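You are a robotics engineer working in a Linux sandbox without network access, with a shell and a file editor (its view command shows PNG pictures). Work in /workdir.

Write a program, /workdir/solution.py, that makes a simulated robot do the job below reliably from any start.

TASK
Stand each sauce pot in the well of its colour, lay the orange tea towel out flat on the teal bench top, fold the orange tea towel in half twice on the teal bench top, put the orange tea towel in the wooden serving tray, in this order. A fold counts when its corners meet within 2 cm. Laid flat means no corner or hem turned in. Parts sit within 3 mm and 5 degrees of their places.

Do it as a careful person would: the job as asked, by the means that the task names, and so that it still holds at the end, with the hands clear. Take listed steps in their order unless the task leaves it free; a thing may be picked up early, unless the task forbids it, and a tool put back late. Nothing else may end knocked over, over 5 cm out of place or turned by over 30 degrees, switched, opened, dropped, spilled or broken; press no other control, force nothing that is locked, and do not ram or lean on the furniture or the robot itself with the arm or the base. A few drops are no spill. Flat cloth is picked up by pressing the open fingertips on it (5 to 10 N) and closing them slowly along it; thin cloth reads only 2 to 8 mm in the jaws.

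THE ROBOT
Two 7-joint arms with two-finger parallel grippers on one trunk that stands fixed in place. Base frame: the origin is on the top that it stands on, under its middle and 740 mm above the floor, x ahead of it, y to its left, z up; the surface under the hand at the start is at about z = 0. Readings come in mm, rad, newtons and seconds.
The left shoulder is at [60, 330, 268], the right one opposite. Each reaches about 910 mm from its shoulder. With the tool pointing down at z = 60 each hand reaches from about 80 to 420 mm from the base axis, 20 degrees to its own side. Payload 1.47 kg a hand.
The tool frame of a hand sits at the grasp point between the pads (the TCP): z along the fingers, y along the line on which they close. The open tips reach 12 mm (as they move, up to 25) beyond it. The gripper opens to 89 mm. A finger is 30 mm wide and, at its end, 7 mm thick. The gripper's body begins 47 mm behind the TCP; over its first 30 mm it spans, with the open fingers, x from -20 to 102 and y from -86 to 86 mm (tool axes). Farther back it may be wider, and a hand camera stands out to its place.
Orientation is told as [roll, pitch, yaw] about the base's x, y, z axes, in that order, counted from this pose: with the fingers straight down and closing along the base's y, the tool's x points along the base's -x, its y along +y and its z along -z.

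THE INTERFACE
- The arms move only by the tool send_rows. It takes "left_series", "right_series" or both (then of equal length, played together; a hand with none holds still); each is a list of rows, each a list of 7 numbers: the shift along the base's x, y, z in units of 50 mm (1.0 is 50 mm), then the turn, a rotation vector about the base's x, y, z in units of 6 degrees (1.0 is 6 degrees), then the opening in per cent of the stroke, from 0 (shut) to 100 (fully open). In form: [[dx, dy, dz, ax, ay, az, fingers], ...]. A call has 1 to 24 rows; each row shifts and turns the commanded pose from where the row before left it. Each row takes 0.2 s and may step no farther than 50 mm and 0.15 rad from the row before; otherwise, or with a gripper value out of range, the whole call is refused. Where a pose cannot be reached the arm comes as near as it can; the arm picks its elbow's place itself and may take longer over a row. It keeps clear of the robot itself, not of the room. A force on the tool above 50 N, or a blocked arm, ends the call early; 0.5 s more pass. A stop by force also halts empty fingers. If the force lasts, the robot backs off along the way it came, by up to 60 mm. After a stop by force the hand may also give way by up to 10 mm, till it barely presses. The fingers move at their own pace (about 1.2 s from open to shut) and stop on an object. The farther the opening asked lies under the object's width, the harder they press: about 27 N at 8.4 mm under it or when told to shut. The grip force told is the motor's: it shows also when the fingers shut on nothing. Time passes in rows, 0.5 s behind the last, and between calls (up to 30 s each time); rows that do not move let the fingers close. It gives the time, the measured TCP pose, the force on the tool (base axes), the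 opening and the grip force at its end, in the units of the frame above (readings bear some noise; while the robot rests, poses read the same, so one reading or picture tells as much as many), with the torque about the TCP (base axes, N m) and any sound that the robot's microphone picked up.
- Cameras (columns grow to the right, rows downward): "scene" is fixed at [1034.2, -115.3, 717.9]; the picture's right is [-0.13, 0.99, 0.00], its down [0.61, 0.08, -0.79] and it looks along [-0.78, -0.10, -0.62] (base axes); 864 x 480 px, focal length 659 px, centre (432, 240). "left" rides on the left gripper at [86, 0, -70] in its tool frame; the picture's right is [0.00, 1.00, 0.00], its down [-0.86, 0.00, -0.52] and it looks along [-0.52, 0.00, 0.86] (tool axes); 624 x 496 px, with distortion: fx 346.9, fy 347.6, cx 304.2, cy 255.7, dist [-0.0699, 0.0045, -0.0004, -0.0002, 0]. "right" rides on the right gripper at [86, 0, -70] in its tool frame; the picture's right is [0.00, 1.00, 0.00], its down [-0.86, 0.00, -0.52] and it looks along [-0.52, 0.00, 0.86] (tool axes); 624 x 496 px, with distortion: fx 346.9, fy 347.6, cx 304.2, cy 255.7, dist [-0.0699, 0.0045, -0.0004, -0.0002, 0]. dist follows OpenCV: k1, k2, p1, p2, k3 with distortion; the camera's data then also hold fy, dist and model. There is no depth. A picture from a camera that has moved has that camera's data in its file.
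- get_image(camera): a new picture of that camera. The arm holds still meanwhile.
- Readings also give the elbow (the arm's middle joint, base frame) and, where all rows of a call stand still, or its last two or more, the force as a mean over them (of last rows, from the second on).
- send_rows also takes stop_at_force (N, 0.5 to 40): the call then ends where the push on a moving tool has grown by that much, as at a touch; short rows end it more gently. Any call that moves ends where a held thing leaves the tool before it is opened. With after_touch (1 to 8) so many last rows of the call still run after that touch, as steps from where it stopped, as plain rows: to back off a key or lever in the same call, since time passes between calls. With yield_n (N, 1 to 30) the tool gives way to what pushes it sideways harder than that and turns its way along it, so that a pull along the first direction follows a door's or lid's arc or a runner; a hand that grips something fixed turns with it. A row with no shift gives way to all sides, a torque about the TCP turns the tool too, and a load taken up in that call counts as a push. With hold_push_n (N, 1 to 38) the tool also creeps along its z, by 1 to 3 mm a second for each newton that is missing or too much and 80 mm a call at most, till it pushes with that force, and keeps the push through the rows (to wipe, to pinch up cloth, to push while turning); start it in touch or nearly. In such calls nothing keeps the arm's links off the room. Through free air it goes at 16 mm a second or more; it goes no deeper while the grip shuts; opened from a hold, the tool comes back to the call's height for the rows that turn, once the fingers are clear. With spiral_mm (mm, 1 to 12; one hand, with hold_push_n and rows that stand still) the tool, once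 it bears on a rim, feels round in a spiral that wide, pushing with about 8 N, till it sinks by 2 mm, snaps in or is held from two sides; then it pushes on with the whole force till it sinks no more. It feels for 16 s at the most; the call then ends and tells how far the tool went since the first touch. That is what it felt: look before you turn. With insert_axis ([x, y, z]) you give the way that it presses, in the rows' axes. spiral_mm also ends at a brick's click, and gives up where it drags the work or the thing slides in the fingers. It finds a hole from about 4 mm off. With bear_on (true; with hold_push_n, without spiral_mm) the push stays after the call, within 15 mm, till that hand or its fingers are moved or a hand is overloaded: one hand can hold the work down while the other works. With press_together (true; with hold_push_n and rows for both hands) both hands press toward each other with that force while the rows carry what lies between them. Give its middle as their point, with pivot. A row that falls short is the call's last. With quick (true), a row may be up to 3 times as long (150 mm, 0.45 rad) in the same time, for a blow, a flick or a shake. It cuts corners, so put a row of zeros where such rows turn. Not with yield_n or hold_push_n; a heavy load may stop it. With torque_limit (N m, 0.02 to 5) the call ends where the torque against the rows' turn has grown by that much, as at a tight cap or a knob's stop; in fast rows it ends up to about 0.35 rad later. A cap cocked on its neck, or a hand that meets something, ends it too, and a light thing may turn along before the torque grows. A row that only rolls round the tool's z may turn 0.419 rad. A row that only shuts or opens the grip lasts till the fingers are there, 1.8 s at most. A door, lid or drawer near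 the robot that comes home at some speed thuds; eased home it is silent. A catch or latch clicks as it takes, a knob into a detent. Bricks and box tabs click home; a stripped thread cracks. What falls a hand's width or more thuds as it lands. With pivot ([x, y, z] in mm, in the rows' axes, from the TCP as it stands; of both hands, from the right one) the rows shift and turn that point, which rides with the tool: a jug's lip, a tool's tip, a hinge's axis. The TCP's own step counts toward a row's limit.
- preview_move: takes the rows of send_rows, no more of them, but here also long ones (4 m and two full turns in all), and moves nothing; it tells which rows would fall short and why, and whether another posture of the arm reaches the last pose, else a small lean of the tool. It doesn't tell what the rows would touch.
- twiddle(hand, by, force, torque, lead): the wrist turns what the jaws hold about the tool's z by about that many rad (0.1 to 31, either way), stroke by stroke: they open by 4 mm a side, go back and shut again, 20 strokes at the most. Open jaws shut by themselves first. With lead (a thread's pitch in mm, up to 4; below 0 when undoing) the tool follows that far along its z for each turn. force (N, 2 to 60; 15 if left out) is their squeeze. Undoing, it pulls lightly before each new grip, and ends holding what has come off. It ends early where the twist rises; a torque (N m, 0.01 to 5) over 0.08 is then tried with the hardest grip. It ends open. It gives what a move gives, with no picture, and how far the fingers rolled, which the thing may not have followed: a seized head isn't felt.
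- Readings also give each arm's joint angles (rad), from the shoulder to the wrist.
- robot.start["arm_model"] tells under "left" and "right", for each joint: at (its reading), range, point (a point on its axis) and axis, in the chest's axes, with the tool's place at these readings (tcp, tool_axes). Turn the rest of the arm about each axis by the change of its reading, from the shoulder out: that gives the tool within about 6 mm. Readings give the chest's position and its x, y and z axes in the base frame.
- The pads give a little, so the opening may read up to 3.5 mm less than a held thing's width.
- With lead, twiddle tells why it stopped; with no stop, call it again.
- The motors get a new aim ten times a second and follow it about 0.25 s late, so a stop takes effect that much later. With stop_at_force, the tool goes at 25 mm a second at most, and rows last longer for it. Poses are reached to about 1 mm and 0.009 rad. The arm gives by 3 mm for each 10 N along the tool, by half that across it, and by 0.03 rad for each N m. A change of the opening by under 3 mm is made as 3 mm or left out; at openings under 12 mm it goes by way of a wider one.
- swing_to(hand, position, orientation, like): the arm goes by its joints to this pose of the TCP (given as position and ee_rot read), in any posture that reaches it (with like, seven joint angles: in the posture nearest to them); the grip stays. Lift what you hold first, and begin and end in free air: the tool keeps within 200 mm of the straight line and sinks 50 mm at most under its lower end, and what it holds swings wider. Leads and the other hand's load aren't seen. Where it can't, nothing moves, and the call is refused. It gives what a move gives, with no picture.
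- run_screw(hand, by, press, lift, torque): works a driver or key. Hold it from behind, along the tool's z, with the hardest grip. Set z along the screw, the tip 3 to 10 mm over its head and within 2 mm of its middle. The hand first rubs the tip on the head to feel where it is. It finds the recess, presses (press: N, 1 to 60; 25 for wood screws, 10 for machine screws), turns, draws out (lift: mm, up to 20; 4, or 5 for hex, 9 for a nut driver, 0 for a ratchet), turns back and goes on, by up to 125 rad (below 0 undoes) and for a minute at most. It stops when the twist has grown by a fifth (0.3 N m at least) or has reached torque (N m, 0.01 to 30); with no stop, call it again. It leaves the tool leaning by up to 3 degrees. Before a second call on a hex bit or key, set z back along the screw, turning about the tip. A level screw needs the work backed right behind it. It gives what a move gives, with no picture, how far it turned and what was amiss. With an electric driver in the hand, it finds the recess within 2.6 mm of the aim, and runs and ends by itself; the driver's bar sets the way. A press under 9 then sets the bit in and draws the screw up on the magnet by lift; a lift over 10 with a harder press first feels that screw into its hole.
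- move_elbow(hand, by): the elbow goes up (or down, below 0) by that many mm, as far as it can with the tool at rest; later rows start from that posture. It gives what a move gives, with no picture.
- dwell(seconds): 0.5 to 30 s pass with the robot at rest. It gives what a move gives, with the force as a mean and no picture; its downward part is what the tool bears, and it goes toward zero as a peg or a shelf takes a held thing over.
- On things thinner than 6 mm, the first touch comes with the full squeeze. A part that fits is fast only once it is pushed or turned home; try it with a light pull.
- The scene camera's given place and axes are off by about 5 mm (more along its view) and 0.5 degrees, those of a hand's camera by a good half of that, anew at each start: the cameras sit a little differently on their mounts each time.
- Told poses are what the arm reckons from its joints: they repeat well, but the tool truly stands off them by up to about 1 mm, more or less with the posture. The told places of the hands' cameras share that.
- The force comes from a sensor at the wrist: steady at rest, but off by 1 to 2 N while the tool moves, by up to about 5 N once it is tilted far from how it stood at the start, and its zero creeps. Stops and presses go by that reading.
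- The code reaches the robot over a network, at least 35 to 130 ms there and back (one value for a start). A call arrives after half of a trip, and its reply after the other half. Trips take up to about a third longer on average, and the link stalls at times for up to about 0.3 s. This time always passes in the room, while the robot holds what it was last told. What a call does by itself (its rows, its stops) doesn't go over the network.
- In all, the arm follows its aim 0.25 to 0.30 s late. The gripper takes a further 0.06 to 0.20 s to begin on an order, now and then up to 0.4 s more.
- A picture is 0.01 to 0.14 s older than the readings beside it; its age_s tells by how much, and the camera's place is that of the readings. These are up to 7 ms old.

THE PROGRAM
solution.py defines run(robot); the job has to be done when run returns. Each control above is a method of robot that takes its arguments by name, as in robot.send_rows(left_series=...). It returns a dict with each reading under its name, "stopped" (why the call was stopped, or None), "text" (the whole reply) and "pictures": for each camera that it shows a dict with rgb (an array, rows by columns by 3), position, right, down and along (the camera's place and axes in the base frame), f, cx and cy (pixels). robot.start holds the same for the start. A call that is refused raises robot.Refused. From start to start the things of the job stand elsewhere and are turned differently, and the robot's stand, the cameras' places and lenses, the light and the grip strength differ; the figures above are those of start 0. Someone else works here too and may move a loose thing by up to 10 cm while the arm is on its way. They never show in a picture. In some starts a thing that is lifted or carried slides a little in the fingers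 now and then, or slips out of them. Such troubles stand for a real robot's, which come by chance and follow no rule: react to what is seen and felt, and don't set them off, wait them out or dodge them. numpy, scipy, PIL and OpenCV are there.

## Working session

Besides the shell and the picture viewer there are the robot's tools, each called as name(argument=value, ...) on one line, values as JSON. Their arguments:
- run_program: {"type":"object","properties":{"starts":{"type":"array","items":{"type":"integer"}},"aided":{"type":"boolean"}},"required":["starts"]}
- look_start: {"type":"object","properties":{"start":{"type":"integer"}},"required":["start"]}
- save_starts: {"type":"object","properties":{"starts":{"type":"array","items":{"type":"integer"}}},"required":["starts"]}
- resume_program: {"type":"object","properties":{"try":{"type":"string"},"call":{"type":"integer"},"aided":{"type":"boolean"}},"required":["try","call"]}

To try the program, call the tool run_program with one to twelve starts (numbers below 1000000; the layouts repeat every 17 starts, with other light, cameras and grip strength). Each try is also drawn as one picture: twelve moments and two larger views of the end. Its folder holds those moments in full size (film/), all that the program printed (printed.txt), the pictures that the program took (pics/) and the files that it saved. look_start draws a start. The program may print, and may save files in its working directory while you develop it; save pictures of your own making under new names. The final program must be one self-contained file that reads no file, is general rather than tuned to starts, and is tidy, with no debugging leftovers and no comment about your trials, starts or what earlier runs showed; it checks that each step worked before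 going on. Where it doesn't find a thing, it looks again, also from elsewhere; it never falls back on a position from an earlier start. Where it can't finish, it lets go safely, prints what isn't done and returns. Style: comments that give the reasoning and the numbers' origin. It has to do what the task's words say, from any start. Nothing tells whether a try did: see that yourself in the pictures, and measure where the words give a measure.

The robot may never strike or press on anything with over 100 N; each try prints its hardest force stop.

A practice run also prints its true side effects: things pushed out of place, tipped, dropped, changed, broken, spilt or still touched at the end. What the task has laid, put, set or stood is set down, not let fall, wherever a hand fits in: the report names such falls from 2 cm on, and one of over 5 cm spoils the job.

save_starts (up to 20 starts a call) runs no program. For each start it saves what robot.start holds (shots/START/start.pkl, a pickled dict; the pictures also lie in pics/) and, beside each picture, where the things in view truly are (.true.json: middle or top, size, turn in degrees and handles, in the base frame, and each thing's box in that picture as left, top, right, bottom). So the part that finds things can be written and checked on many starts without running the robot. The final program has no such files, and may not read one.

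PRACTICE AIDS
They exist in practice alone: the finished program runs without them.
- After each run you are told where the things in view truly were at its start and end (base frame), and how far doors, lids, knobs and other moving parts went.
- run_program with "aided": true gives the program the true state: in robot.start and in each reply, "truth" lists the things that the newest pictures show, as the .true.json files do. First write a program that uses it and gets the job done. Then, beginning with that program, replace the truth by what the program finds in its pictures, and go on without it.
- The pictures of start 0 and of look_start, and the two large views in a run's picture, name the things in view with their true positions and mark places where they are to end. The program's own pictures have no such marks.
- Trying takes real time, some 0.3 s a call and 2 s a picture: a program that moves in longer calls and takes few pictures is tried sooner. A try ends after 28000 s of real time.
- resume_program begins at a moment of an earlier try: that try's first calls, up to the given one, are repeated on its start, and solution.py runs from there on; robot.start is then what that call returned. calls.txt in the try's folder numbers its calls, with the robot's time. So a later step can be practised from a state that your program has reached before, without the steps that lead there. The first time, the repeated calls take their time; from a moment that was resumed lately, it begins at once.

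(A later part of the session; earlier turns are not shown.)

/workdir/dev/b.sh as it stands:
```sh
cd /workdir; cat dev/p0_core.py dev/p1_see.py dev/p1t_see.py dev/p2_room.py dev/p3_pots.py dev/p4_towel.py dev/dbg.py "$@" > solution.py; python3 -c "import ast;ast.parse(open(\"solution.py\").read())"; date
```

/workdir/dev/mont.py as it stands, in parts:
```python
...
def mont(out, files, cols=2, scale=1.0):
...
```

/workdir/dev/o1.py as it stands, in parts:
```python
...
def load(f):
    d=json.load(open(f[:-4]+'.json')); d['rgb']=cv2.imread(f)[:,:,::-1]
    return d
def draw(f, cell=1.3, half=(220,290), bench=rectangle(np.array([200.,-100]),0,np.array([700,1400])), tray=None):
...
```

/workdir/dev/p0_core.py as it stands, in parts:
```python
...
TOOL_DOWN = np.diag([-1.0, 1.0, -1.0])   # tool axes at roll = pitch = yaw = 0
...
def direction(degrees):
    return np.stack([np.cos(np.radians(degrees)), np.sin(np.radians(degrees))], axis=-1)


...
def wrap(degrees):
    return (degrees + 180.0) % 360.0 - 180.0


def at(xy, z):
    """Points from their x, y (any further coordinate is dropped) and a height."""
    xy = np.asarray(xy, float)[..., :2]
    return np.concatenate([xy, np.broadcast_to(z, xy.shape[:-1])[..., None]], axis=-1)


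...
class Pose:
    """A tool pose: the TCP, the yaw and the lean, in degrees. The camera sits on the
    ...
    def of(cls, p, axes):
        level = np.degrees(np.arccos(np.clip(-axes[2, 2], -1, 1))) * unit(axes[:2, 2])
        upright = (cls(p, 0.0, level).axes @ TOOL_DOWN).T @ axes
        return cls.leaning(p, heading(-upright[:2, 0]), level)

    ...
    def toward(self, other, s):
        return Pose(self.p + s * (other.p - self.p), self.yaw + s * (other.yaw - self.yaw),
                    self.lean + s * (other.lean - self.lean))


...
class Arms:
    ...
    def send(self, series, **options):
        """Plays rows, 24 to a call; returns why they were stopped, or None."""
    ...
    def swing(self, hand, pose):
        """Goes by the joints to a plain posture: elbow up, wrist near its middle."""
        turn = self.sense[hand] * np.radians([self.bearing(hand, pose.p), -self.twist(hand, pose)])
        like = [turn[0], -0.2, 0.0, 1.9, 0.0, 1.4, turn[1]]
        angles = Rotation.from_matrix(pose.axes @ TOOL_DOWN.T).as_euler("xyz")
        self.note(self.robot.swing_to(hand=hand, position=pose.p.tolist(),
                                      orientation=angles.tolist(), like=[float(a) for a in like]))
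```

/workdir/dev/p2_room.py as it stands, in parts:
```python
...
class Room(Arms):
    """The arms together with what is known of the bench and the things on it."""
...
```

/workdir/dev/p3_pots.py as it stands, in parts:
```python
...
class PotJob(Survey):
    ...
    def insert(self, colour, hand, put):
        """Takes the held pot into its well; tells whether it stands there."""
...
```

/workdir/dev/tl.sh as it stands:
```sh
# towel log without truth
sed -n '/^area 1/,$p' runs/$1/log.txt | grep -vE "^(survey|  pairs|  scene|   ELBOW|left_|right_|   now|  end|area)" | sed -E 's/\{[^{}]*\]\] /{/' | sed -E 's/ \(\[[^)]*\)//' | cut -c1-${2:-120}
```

View /workdir/runs/014_start3/film.png

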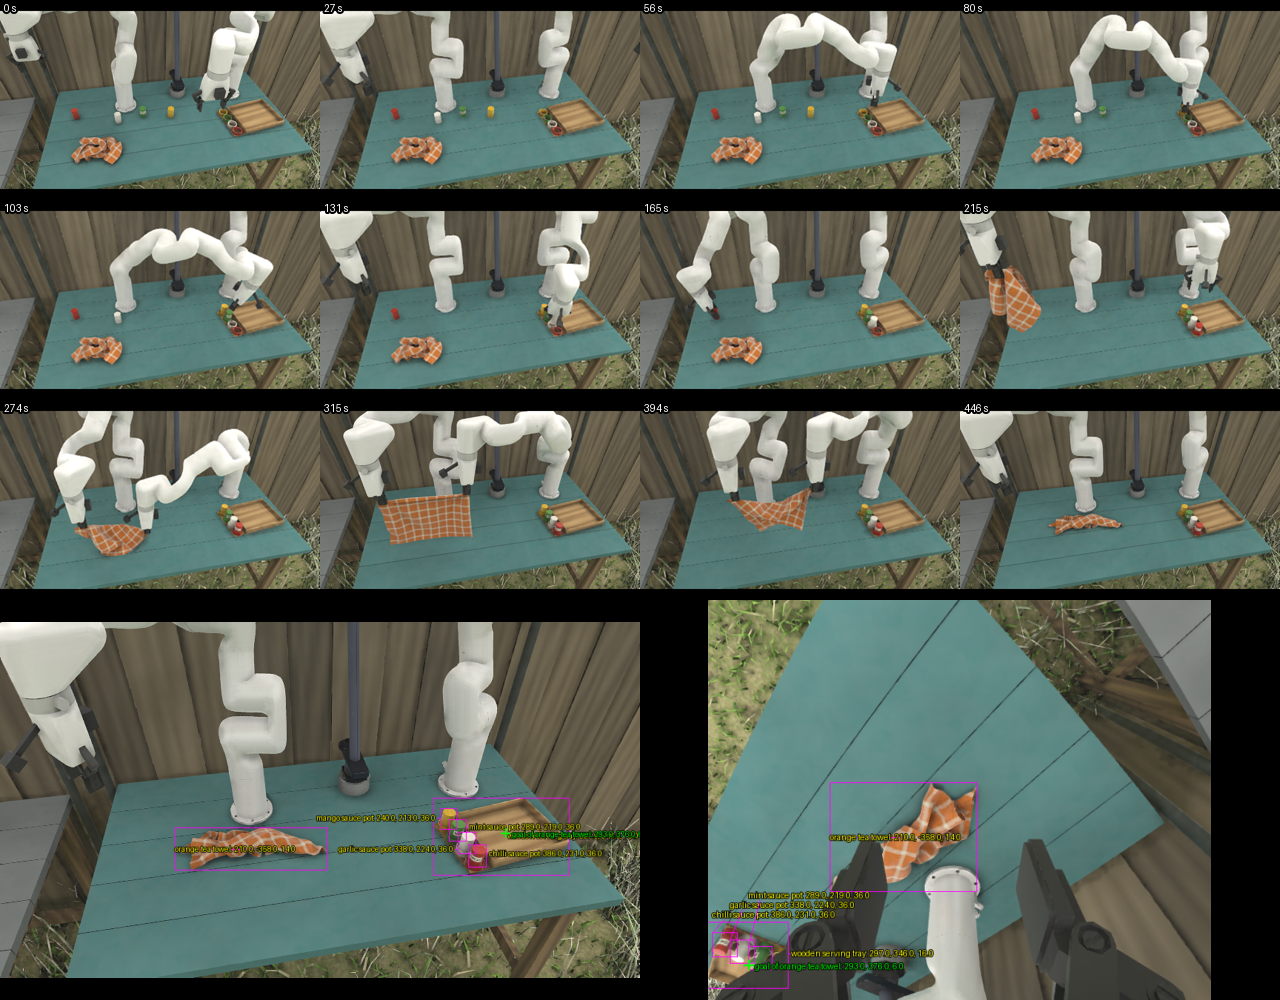

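```bash
cd /workdir; cat > dev/k1.py <<'EOF'
def run(robot):
    import pickle
    a = Room(robot); h = 'right'; D = []
    def rec(tag):
        D.append((tag, {k: a.now[k] for k in ('time', 'right_joint angles', 'right_position', 'right_ee_rot', 'right_elbow', 'stopped')}))
    def P(r, b, z, tw=0, lean=(0, 0)): return Pose(at(np.array([60, -330]) + r * direction(b), z), b + 180 + tw, lean)
    def mv(way, tag, n=4):
        rows = a.rows({h: way}, 40)[h]
        for k in range(0, len(rows), n):
            a.send({h: rows[k:k + n]}); rec(tag)
    a.swing('left', Pose((400, 500, 430), 200)); a.swing(h, P(400, 0, 250)); rec('swing')
    mv([P(400, b, 250) for b in (-20, -40, -60, -75)], 'sweep400')
    a.send({h: [[0.] * 6 + [100.]] * 15}); rec('still')
    mv([P(400, b, 250) for b in (-50, -25, 0, 25, 50)], 'back400')
    a.swing(h, P(330, 50, 250)); rec('swing')
    mv([P(330, b, 250) for b in (25, 0, -25, -50)], 'sweep330')
    mv([P(550, -50, 250)], 'out'); mv([P(350, -50, 250)], 'in')
    a.swing(h, P(350, -50, 250)); rec('swing same')
    mv([P(350, -50, 250, 120)], 'twist'); mv([P(350, -50, 250, -120)], 'twist')
    a.swing(h, P(500, 0, 200)); rec('swing')
    mv([P(500, b, 200) for b in (-25, -50, -75)], 'sweep500')
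    mv([P(360, -75, 200)], 'in')
    a.swing(h, Pose((350, -150, 300), 90)); rec('swing')
    mv([Pose((400, -650, 300), 90), Pose((400, -150, 300), 90), Pose((380, -600, 150), 90)], 'line')
    a.swing(h, P(250, 0, 250, 0, (30, 0))); rec('swing')
    mv([P(250, b, 250, 0, (30, 0)) for b in (-25, -50, -70)], 'leansweep')
    mv([P(400, -70, 250, 0, (0, 30)), P(400, -70, 250, 0, (0, -20))], 'sidelean')
    a.swing(h, P(400, 50, 250)); rec('swing')
    mv([P(400, b, 250) for b in (25, 0, -25, -50, -75)], 'sweep long', 24)
    pickle.dump(D, open('k.pkl', 'wb'))
EOF
sh dev/b.sh dev/k1.py
```

```text
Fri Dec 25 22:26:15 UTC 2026
```

run_program(starts=[13])

```text
start 13: the program ran to its end; ended at 108 s after 65 calls; force stops 0; side effects: none; picture: runs/015_start13/film.png
truly, at the start (base frame, mm): wooden serving tray middle [167.0, 76.0, 16.0], turned 179.0 degrees; chilli sauce pot middle [100.0, -636.0, 30.0], turned -94.0 degrees; garlic sauce pot middle [234.0, -717.0, 30.0], turned 145.0 degrees; mint sauce pot middle [179.0, -446.0, 30.0], turned -157.0 degrees; mango sauce pot middle [172.0, -303.0, 30.0], turned 83.0 degrees; orange tea towel middle [373.0, -614.0, 25.0], its own corners [[446.0, -718.0, 19.0], [351.0, -634.0, 1.0], [419.0, -594.0, 19.0], [328.0, -699.0, 1.0]], 23% lying open; teal bench top top [150.0, -250.0, 0.0], turned 90.0 degrees; serving tray top [167.0, 107.0, 6.0], turned 179.0 degrees
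truly, at the end (base frame, mm): wooden serving tray middle [167.0, 76.0, 16.0], turned 179.0 degrees; chilli sauce pot middle [100.0, -636.0, 30.0], turned -94.0 degrees; garlic sauce pot middle [234.0, -717.0, 30.0], turned 145.0 degrees; mint sauce pot middle [179.0, -446.0, 30.0], turned -157.0 degrees; mango sauce pot middle [172.0, -303.0, 30.0], turned 83.0 degrees; orange tea towel middle [373.0, -614.0, 25.0], its own corners [[446.0, -718.0, 19.0], [351.0, -634.0, 1.0], [419.0, -594.0, 19.0], [328.0, -699.0, 1.0]], 23% lying open; teal bench top top [150.0, -250.0, 0.0], turned 90.0 degrees; serving tray top [167.0, 107.0, 6.0], turned 179.0 degrees
```

```bash
cd /workdir; python3 - <<'EOF'
import pickle, numpy as np
D=pickle.load(open('runs/015_start13/k.pkl','rb'))
for t,d in D:
    p=np.array(d['right_position'])-[60,-330,0]
    print('%-10s %5.1f r%3.0f b%4.0f'%(t,d['time'],np.hypot(*p[:2]),np.degrees(np.arctan2(p[1],p[0]))),' '.join('%4.0f'%x for x in np.degrees(d['right_joint angles'])),'e',np.round(d['right_elbow'][:2]).astype(int),d['stopped'] or '')
EOF
```

```text
swing        5.9 r400 b   0   -1  -14    1  128    0   66   -0 e [  40 -329] 
sweep400     7.3 r400 b -20  -10  -14   -9  128   -2   66    2 e [  38 -334] 
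sweep400     8.7 r400 b -40  -20  -15  -18  128   -5   66    5 e [  28 -336] 
sweep400    10.1 r400 b -60  -30  -16  -28  128   -8   67    6 e [  17 -333] 
sweep400    11.3 r400 b -75  -38  -17  -34  128  -10   67    9 e [   6 -325] 
still       14.9 r400 b -75  -38  -17  -34  128  -10   67    9 e [   6 -326] 
back400     16.3 r394 b -55  -28  -17  -24  129   -8   67    7 e [  14 -330] 
back400     17.7 r390 b -35  -18  -17  -15  130   -5   66    5 e [  22 -332] 
back400     19.1 r391 b -15   -8  -16   -6  130   -2   66    2 e [  29 -331] 
back400     20.5 r394 b   5    1  -16    3  129    0   66   -0 e [  31 -328] 
back400     21.9 r400 b  25   11  -15   13  128    3   66   -2 e [  33 -323] 
back400     23.5 r393 b  45   21  -17   22  129    6   67   -5 e [  18 -326] 
back400     24.3 r400 b  50   24  -16   24  128    7   66   -6 e [  22 -323] 
swing       25.6 r330 b  50   51  -28   -1  140   -1   68    1 e [   2 -404] 
sweep330    27.8 r330 b  25   37  -29  -11  140   -5   69    5 e [ -10 -396] 
sweep330    29.2 r330 b   0   25  -30  -21  140  -11   70   10 e [ -29 -391] 
sweep330    30.6 r330 b -25   11  -33  -30  139  -17   71   16 e [ -56 -379] 
sweep330    32.8 r331 b -50   -4  -37  -38  139  -22   73   21 e [ -83 -351] 
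out         35.0 r476 b -50    8    1  -59  113    0   67   -1 e [  97 -370] 
out         36.2 r548 b -50   -4   23  -56   95   19   73  -13 e [ 198 -383] 
in          38.4 r391 b -50    6  -25  -48  129  -20   70   17 e [ -29 -379] 
in          39.2 r351 b -50    1  -34  -42  136  -24   72   22 e [ -73 -368] 
swing same  41.0 r350 b -50  -50  -24    0  137   -0   67    0 e [  14 -275] 
twist       42.4 r350 b -50  -44  -24   -6  137   -3   67  -30 e [   4 -283] 
twist       43.9 r350 b -50  -37  -25  -11  137   -5   67  -60 e [  -6 -292] 
twist       45.3 r350 b -50  -33  -25  -15  137   -7   68  -90 e [ -12 -298] 
twist       46.5 r350 b -50  -28  -26  -19  137   -9   68 -112 e [ -20 -306] 
twist       47.9 r350 b -50  -34  -25  -14  137   -6   68  -82 e [ -12 -298] 
twist       49.3 r350 b -50  -39  -24  -10  137   -4   68  -52 e [  -3 -291] 
twist       50.7 r350 b -50  -46  -24   -4  137   -1   67  -22 e [   7 -280] 
twist       52.1 r350 b -50  -51  -24    1  137    1   67    8 e [  15 -273] 
twist       53.5 r350 b -50  -56  -25    5  137    2   67   38 e [  22 -266] 
twist       54.9 r350 b -50  -61  -25   10  137    4   67   69 e [  31 -259] 
twist       56.2 r350 b -50  -68  -25   16  137    7   67   98 e [  43 -251] 
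twist       57.2 r350 b -50  -70  -26   18  137    8   68  113 e [  48 -248] 
swing       60.2 r501 b  -0   -0    7    0  113   -0   60    0 e [ 150 -330] 
sweep500    61.6 r489 b -17   -9    5   -8  115    1   59   -1 e [ 137 -350] 
sweep500    63.0 r489 b -33  -18    5  -16  115    2   59   -2 e [ 130 -368] 
sweep500    64.4 r500 b -50  -27    8  -24  113    4   60   -3 e [ 128 -389] 
sweep500    65.8 r489 b -67  -35    6  -33  115    4   59   -4 e [ 105 -397] 
sweep500    66.8 r500 b -75  -40    9  -36  113    7   60   -5 e [ 106 -411] 
in          68.2 r360 b -75  -41  -23  -32  141  -14   59   12 e [ -14 -302] 
swing       71.1 r342 b  32   18  -27   12  130    5   77  117 e [ -28 -347] 
line        72.5 r307 b   5    9  -34   -4  136   -2   78   97 e [ -58 -353] 
line        74.7 r345 b -22    3  -28  -20  130   -9   77   77 e [ -34 -353] 
line        76.1 r438 b -40    1  -10  -38  113   -6   75   55 e [  51 -363] 
line        78.3 r396 b -31    3  -19  -29  121   -9   75   67 e [  12 -358] 
line        79.7 r343 b  -9    9  -28  -14  130   -6   77   88 e [ -27 -356] 
line        81.0 r355 b  17   15  -24    2  129    1   76  106 e [ -10 -347] 
line        82.4 r352 b  17   16  -25    1  133    1   72  107 e [ -11 -350] 
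line        84.6 r332 b  -8    8  -28  -14  143   -7   65   89 e [ -29 -356] 
line        86.2 r377 b -31    0  -16  -30  140  -10   54   66 e [  23 -357] 
line        87.2 r418 b -40   -2   -5  -38  134   -3   49   52 e [  77 -363] 
swing       89.0 r250 b   0    1  -17   -0  130   -0   97    0 e [  22 -331] 
leansweep   90.4 r250 b -25  -11  -18  -13  131   -2   97    3 e [  16 -333] 
leansweep   91.8 r250 b -50  -23  -19  -24  131   -5   97    7 e [   3 -329] 
leansweep   93.0 r250 b -70  -33  -21  -33  130   -6   98   10 e [ -10 -319] 
sidelean    94.4 r350 b -70  -31  -15  -25  127  -23   83   22 e [  25 -335] 
sidelean    96.0 r400 b -70  -32  -14  -27  127  -24   71   21 e [  24 -336] 
sidelean    97.3 r400 b -70  -31  -19  -42  128    0   66   -1 e [  -6 -332] 
sidelean    98.1 r401 b -70  -30  -18  -46  128    7   67   -7 e [  -9 -334] 
swing      101.3 r400 b  50   47  -14    3  128    1   66   -1 e [  44 -344] 
sweep long 107.5 r394 b -70  -13  -25  -50  128  -21   70   17 e [ -40 -349] 
sweep long 108.3 r399 b -75  -15  -25  -52  127  -21   70   17 e [ -41 -345] 
```

```bash
cd /workdir; cat > /tmp/k2.py <<'EOF'
import pickle, numpy as np
exec(open('/workdir/dev/p0_core.py').read())
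s=pickle.load(open('/workdir/shots/13/start.pkl','rb')); m=s['arm_model']['right']; chest=np.array(s['chest position'])
P0=chest+np.array(m['point']); A0=np.array(m['axis']); q0=np.array(m['at']); T0=chest+m['tcp']; R0=np.array(m['tool_axes']).T
def fk(q):
    R,t=np.eye(3),np.zeros(3); P=[];A=[]
    for p,a,d in zip(P0,A0,q-q0):
        P.append(R@p+t); A.append(R@a); S=cv2.Rodrigues(a*d)[0]; t=t+R@(p-S@p); R=R@S
    return np.array(P),np.array(A),R@T0+t,R@R0
def step(q,p,Rg,W):
    for _ in range(2):
        P,A,t,R=fk(q); J=np.r_[np.cross(A,t-P).T/300,A.T]*W
        q=q+W*(J.T@np.linalg.solve(J@J.T+1e-4*np.eye(6),np.r_[(p-t)/300,cv2.Rodrigues(Rg@R.T)[0][:,0]]))
    return q
D=pickle.load(open('/workdir/runs/015_start13/k.pkl','rb'))
prev=None
for t,d in D:
    q1=np.array(d['right_joint angles']); p=np.array(d['right_position']); R=Rotation.from_euler('xyz',d['right_ee_rot']).as_matrix()@TOOL_DOWN; g=Pose.of(p,R)
    if t.startswith('swing'): q=q1; print('swing',np.round(fk(q)[2]-p),np.round(fk(q)[0][3]-d['right_elbow']))
    else:
        g.yaw=prev.yaw+wrap(g.yaw-prev.yaw)
        for k in np.linspace(0,1,6)[1:]: w=prev.toward(g,k); q=step(q,w.p,w.axes,np.ones(7))
        print(t,np.degrees(q-q1).round()[[0,2]],np.round(fk(q)[0][3]-d['right_elbow'])[:2],end='; ')
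    prev=g
EOF
python3 /tmp/k2.py | cut -c1-900
```

```text
swing [-0. -0. -0.] [ 0. -0.  0.]
sweep400 [0. 0.] [-1.  0.]; sweep400 [ 0. -0.] [0. 0.]; sweep400 [ 0. -0.] [-0. -0.]; sweep400 [ 0. -0.] [-0. -0.]; still [ 0. -0.] [-0.  0.]; back400 [ 0. -0.] [-0. -0.]; back400 [ 0. -0.] [-1.  0.]; back400 [ 0. -0.] [-0. -0.]; back400 [ 0. -0.] [ 1. -0.]; back400 [ 0. -0.] [ 0. -1.]; back400 [ 0. -0.] [0. 0.]; back400 [-0. -0.] [-0. -0.]; swing [-0.  0.  0.] [-0.  0. -0.]
sweep330 [ 1. -1.] [ 0. -2.]; sweep330 [ 0. -0.] [ 0. -1.]; sweep330 [ 0. -0.] [ 0. -1.]; sweep330 [ 1. -1.] [-3. -4.]; out [ 3. -3.] [0. 0.]; out [ 2. -2.] [4. 2.]; in [ 5. -4.] [-10. -13.]; in [ 5. -3.] [ -9. -14.]; swing [-0.  0.  1.] [-1.  0. -0.]
twist [-1.  1.] [1. 1.]; twist [-1.  1.] [2. 2.]; twist [ 0. -0.] [-1. -0.]; twist [-0.  0.] [0. 1.]; twist [-1.  1.] [2. 2.]; twist [-1.  1.] [2. 2.]; twist [ 0. -0.] [-0. -0.]; twist [-0.  0.] [0. 0.]; twist [-1.  1.] [2. 1.]; twist [-2.  1.] [2. 2.]; twist [-1.  1.] [1. 1.]; twist [-1.  1.] [1. 2.]; swing [-0. -0.  0.] [-0. -0. -0.]
sweep500 [ 0. -0.] [-0.  0.]; sweep500 [ 0. -0.] [0. 0.]; sweep500 [ 0. -0.] [ 1. -0.]; sweep500 [ 0. -0.] [0. 0.]; sweep500 [ 0. -0.] [1. 0.]; in [ 1. -1.] [-2. -1.]; swing [-0.  0. -1.] [ 0. -0.  0.]
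line [ 1. -1.] [ 0. -4.]; line [ 1. -1.] [-0. -3.]; line [ 1. -1.] [-1. -0.]; line [ 1. -1.] [-1. -2.]; line [ 1. -0.] [-0. -2.]; line [ 2. -2.] [ 0. -4.]; line [ 1. -0.] [ 0. -1.]; line [ 0. -0.] [ 1. -0.]; line [ 2. -2.] [-1. -2.]; line [ 2. -2.] [-0. -1.]; swing [-0.  0. -0.] [-0.  0.  0.]
leansweep [0. 0.] [0. 0.]; leansweep [ 0. -0.] [-0.  0.]; leansweep [ 0. -0.] [-0. -0.]; sidelean [ 0. -0.] [-1. -0.]; sidelean [ 0. -0.] [-1. -0.]; sidelean [ 0. -0.] [-0.  0.]; sidelean [ 0. -0.] [-1. -1.]; swing [-0.  0. -0.] [-0.  0. -0.]
sweep long [14. -9.] [-46. -30.]; sweep long [15. -9.] [-49. -29.]; 
```

```bash
cd /workdir; cat > dev/pv.py <<'EOF'
"""pv.py out cols cell run filter... : towel pictures of a run, in order (filter: far = overview only)"""
import sys,glob,re; sys.path.insert(0,'/workdir/dev')
from o1 import *
def files(run):
    log=open(f'/workdir/runs/{run}/log.txt').read()
    n=len(re.findall(r'^  pic ',log,re.M))
    F=sorted(f for f in glob.glob(f'/workdir/runs/{run}/pics/*.png') if 'scene' not in f and '/000_' not in f)
    return F
if __name__=='__main__':
    out,cols,cell=sys.argv[1],int(sys.argv[2]),float(sys.argv[3]); ims=[]
    for spec in sys.argv[4:]:
        run,lo,*hi=spec.split(':'); hi=int(hi[0]) if hi else 9999
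        for f in files(run):
            k=int(f.split('/')[-1].split('_')[0]); d=json.load(open(f[:-4]+'.json'))
            if int(lo)<=k<=hi and d['position'][2]>(0 if hi-int(lo)<3 else 290): ims.append(draw(f,cell))
    mont(out,ims,cols)
EOF
for k in 0 2 12 13 15; do echo == $k; sh dev/tl.sh 014_start$k | grep -E "FLATTEN|span|options|pinch" | cut -c1-75 | sed -E 's/\] [-0-9.]+ [-0-9]+ -> \[[^]]*\]/]/' | tr '\n' ';' | tr -s ' '; echo; grep -n get_image runs/014_start$k/calls.txt | awk '{printf "%s@%d ", $2==""?$1:$1, $2}' | sed -E 's/[0-9]+://g' | cut -d' ' -f18- ; done
```

```text
== 0
FLATTEN draw 167; pinch right [438,-476] 3.3 182;FLATTEN opposite 197; pinch right [359,-376] 3.5 210; no pinch pose left [293,-519] 89.7;FLATTEN draw 235; pinch right [350,-558] 3.3 246;FLATTEN opposite 266; pinch right [415,-482] 4.8 277; no pinch pose left [409,-400] 61.4;FLATTEN draw 304; pinch right [400,-468] 4.4 315;FLATTEN opposite 334; pinch right [363,-474] 3.3 350; pinch left [370,-373] 5.5 374; span 359 -1 (3.3 3.3) 386; options ();FLATTEN draw 410;FLATTEN opposite 419; pinch right [209,-605] 3.5 436; pinch left [330,-304] 3.3 460; span 394 -1 (3.3 3.5) 469;
69@96 89@122 97@133 107@144 115@152 124@161 127@165 130@166 144@197 147@200 159@224 167@234 183@266 186@268 197@289 205@300 210@303 226@332 229@333 232@337 243@361 246@364 255@385 264@399 272@407 275@410 281@418 284@423 295@448 298@451 307@468 
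== 2
FLATTEN draw 194; pinch right [415,-313] 11.5 205;FLATTEN opposite 225; pinch right [373,-275] 4.5 242; pinch left [290,-172] 3.1 265; span 405 -1 (3.1 3.1) 275; options ((1.52 [399,-402])); pinch right [378,-389] 3.1 305; span 352 1 (3.1 2.8) 311;FLATTEN draw 326;FLATTEN opposite 327; pinch right [249,-460] 9.5 341; pinch left [390,-219] 3.1 368; span 394 -1 (3.1 3.6) 379; options ();FLATTEN draw 404;FLATTEN opposite 408;FLATTEN draw 418;FLATTEN opposite 419; pinch right [208,-469] 3.9 440;
68@106 79@123 87@133 97@147 111@164 119@173 129@190 132@194 148@224 151@228 162@253 165@255 174@275 185@291 188@294 196@311 206@326 209@327 212@331 225@356 228@358 237@378 246@394 254@404 257@407 266@417 269@419 274@425 
== 12
FLATTEN draw 181; pinch right [362,-236] 3.6 196;FLATTEN opposite 211;FLATTEN draw 212; pinch right [306,-182] 2.8 223;FLATTEN opposite 239; pinch right [325,-336] 3.6 251; pinch left [321,-145] 4.8 278; span 392 -1 (4.8 3.2) 287; options ();FLATTEN draw 312; pinch right [222,-242] 11.2 325;FLATTEN opposite 341;FLATTEN draw 344; pinch right [317,-148] 3.6 354;FLATTEN opposite 370; pinch right [310,-186] 10.8 382; pinch left [359,-270] 2.8 408; span 263 -1 (2.8 5.6) 415; options ((8.32 [315,-328])); pinch right [315,-300] 2.8 445; span 334 1 (2.8 2.8) 454;
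78@109 86@118 106@136 122@158 130@168 138@176 141@180 155@210 158@212 172@239 175@241 186@262 189@264 198@287 208@303 216@312 233@340 237@343 251@369 254@373 265@395 268@398 277@415 286@430 289@434 297@454 
== 13
FLATTEN draw 202; pinch right [336,-579] 4 213;FLATTEN opposite 232; pinch right [308,-339] 3.2 249; pinch left [362,-310] 3.2 276; span 386 -1 (3.2 2.9) 286; options ();FLATTEN draw 313;FLATTEN opposite 314; pinch right [165,-618] 3.6 332; pinch left [348,-324] 12.4 356; span 400 -1 (11.5 3.6) 367;FLATTEN draw 383;FLATTEN opposite 385; pinch right [213,-615] 3.2 398; pinch left [341,-331] 4.9 424; span 388 -1 (4.3 3.2) 435;
82@122 91@134 101@149 110@163 120@176 128@186 137@196 140@202 154@230 157@232 160@234 172@263 175@266 184@286 194@301 202@310 205@313 208@314 211@317 225@345 228@347 237@367 248@382 253@385 256@388 269@412 272@415 281@435 
== 15
FLATTEN draw 253; pinch right [360,-364] 6.5 264;FLATTEN opposite 281; pinch right [368,-226] 6.5 293; no pinch pose left [316,-402] 51.7;FLATTEN draw 317; pinch right [338,-437] 8.3 327;FLATTEN opposite 346; pinch right [404,-266] 3.6 362; pinch left [351,-164] 3.1 390; span 443 -1 (2.9 3.1) 400; options ((1.82 [383,-412])); pinch right [358,-397] 9.9 423; span 335 1 (2.9 2.9) 429;
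77@107 90@125 105@146 122@180 123@180 125@183 126@183 128@185 129@185 131@187 132@188 139@202 147@214 158@228 175@248 178@251 181@253 195@279 198@281 201@284 213@306 221@316 237@345 240@349 252@374 255@376 264@400 273@413 276@416 284@428 
```

```bash
cd /workdir; python3 dev/pv.py v/a.png 5 1.9 014_start0:127:300 014_start2:129:237 014_start13:137:256 014_start15:175:276
```

```text
(no output)
```

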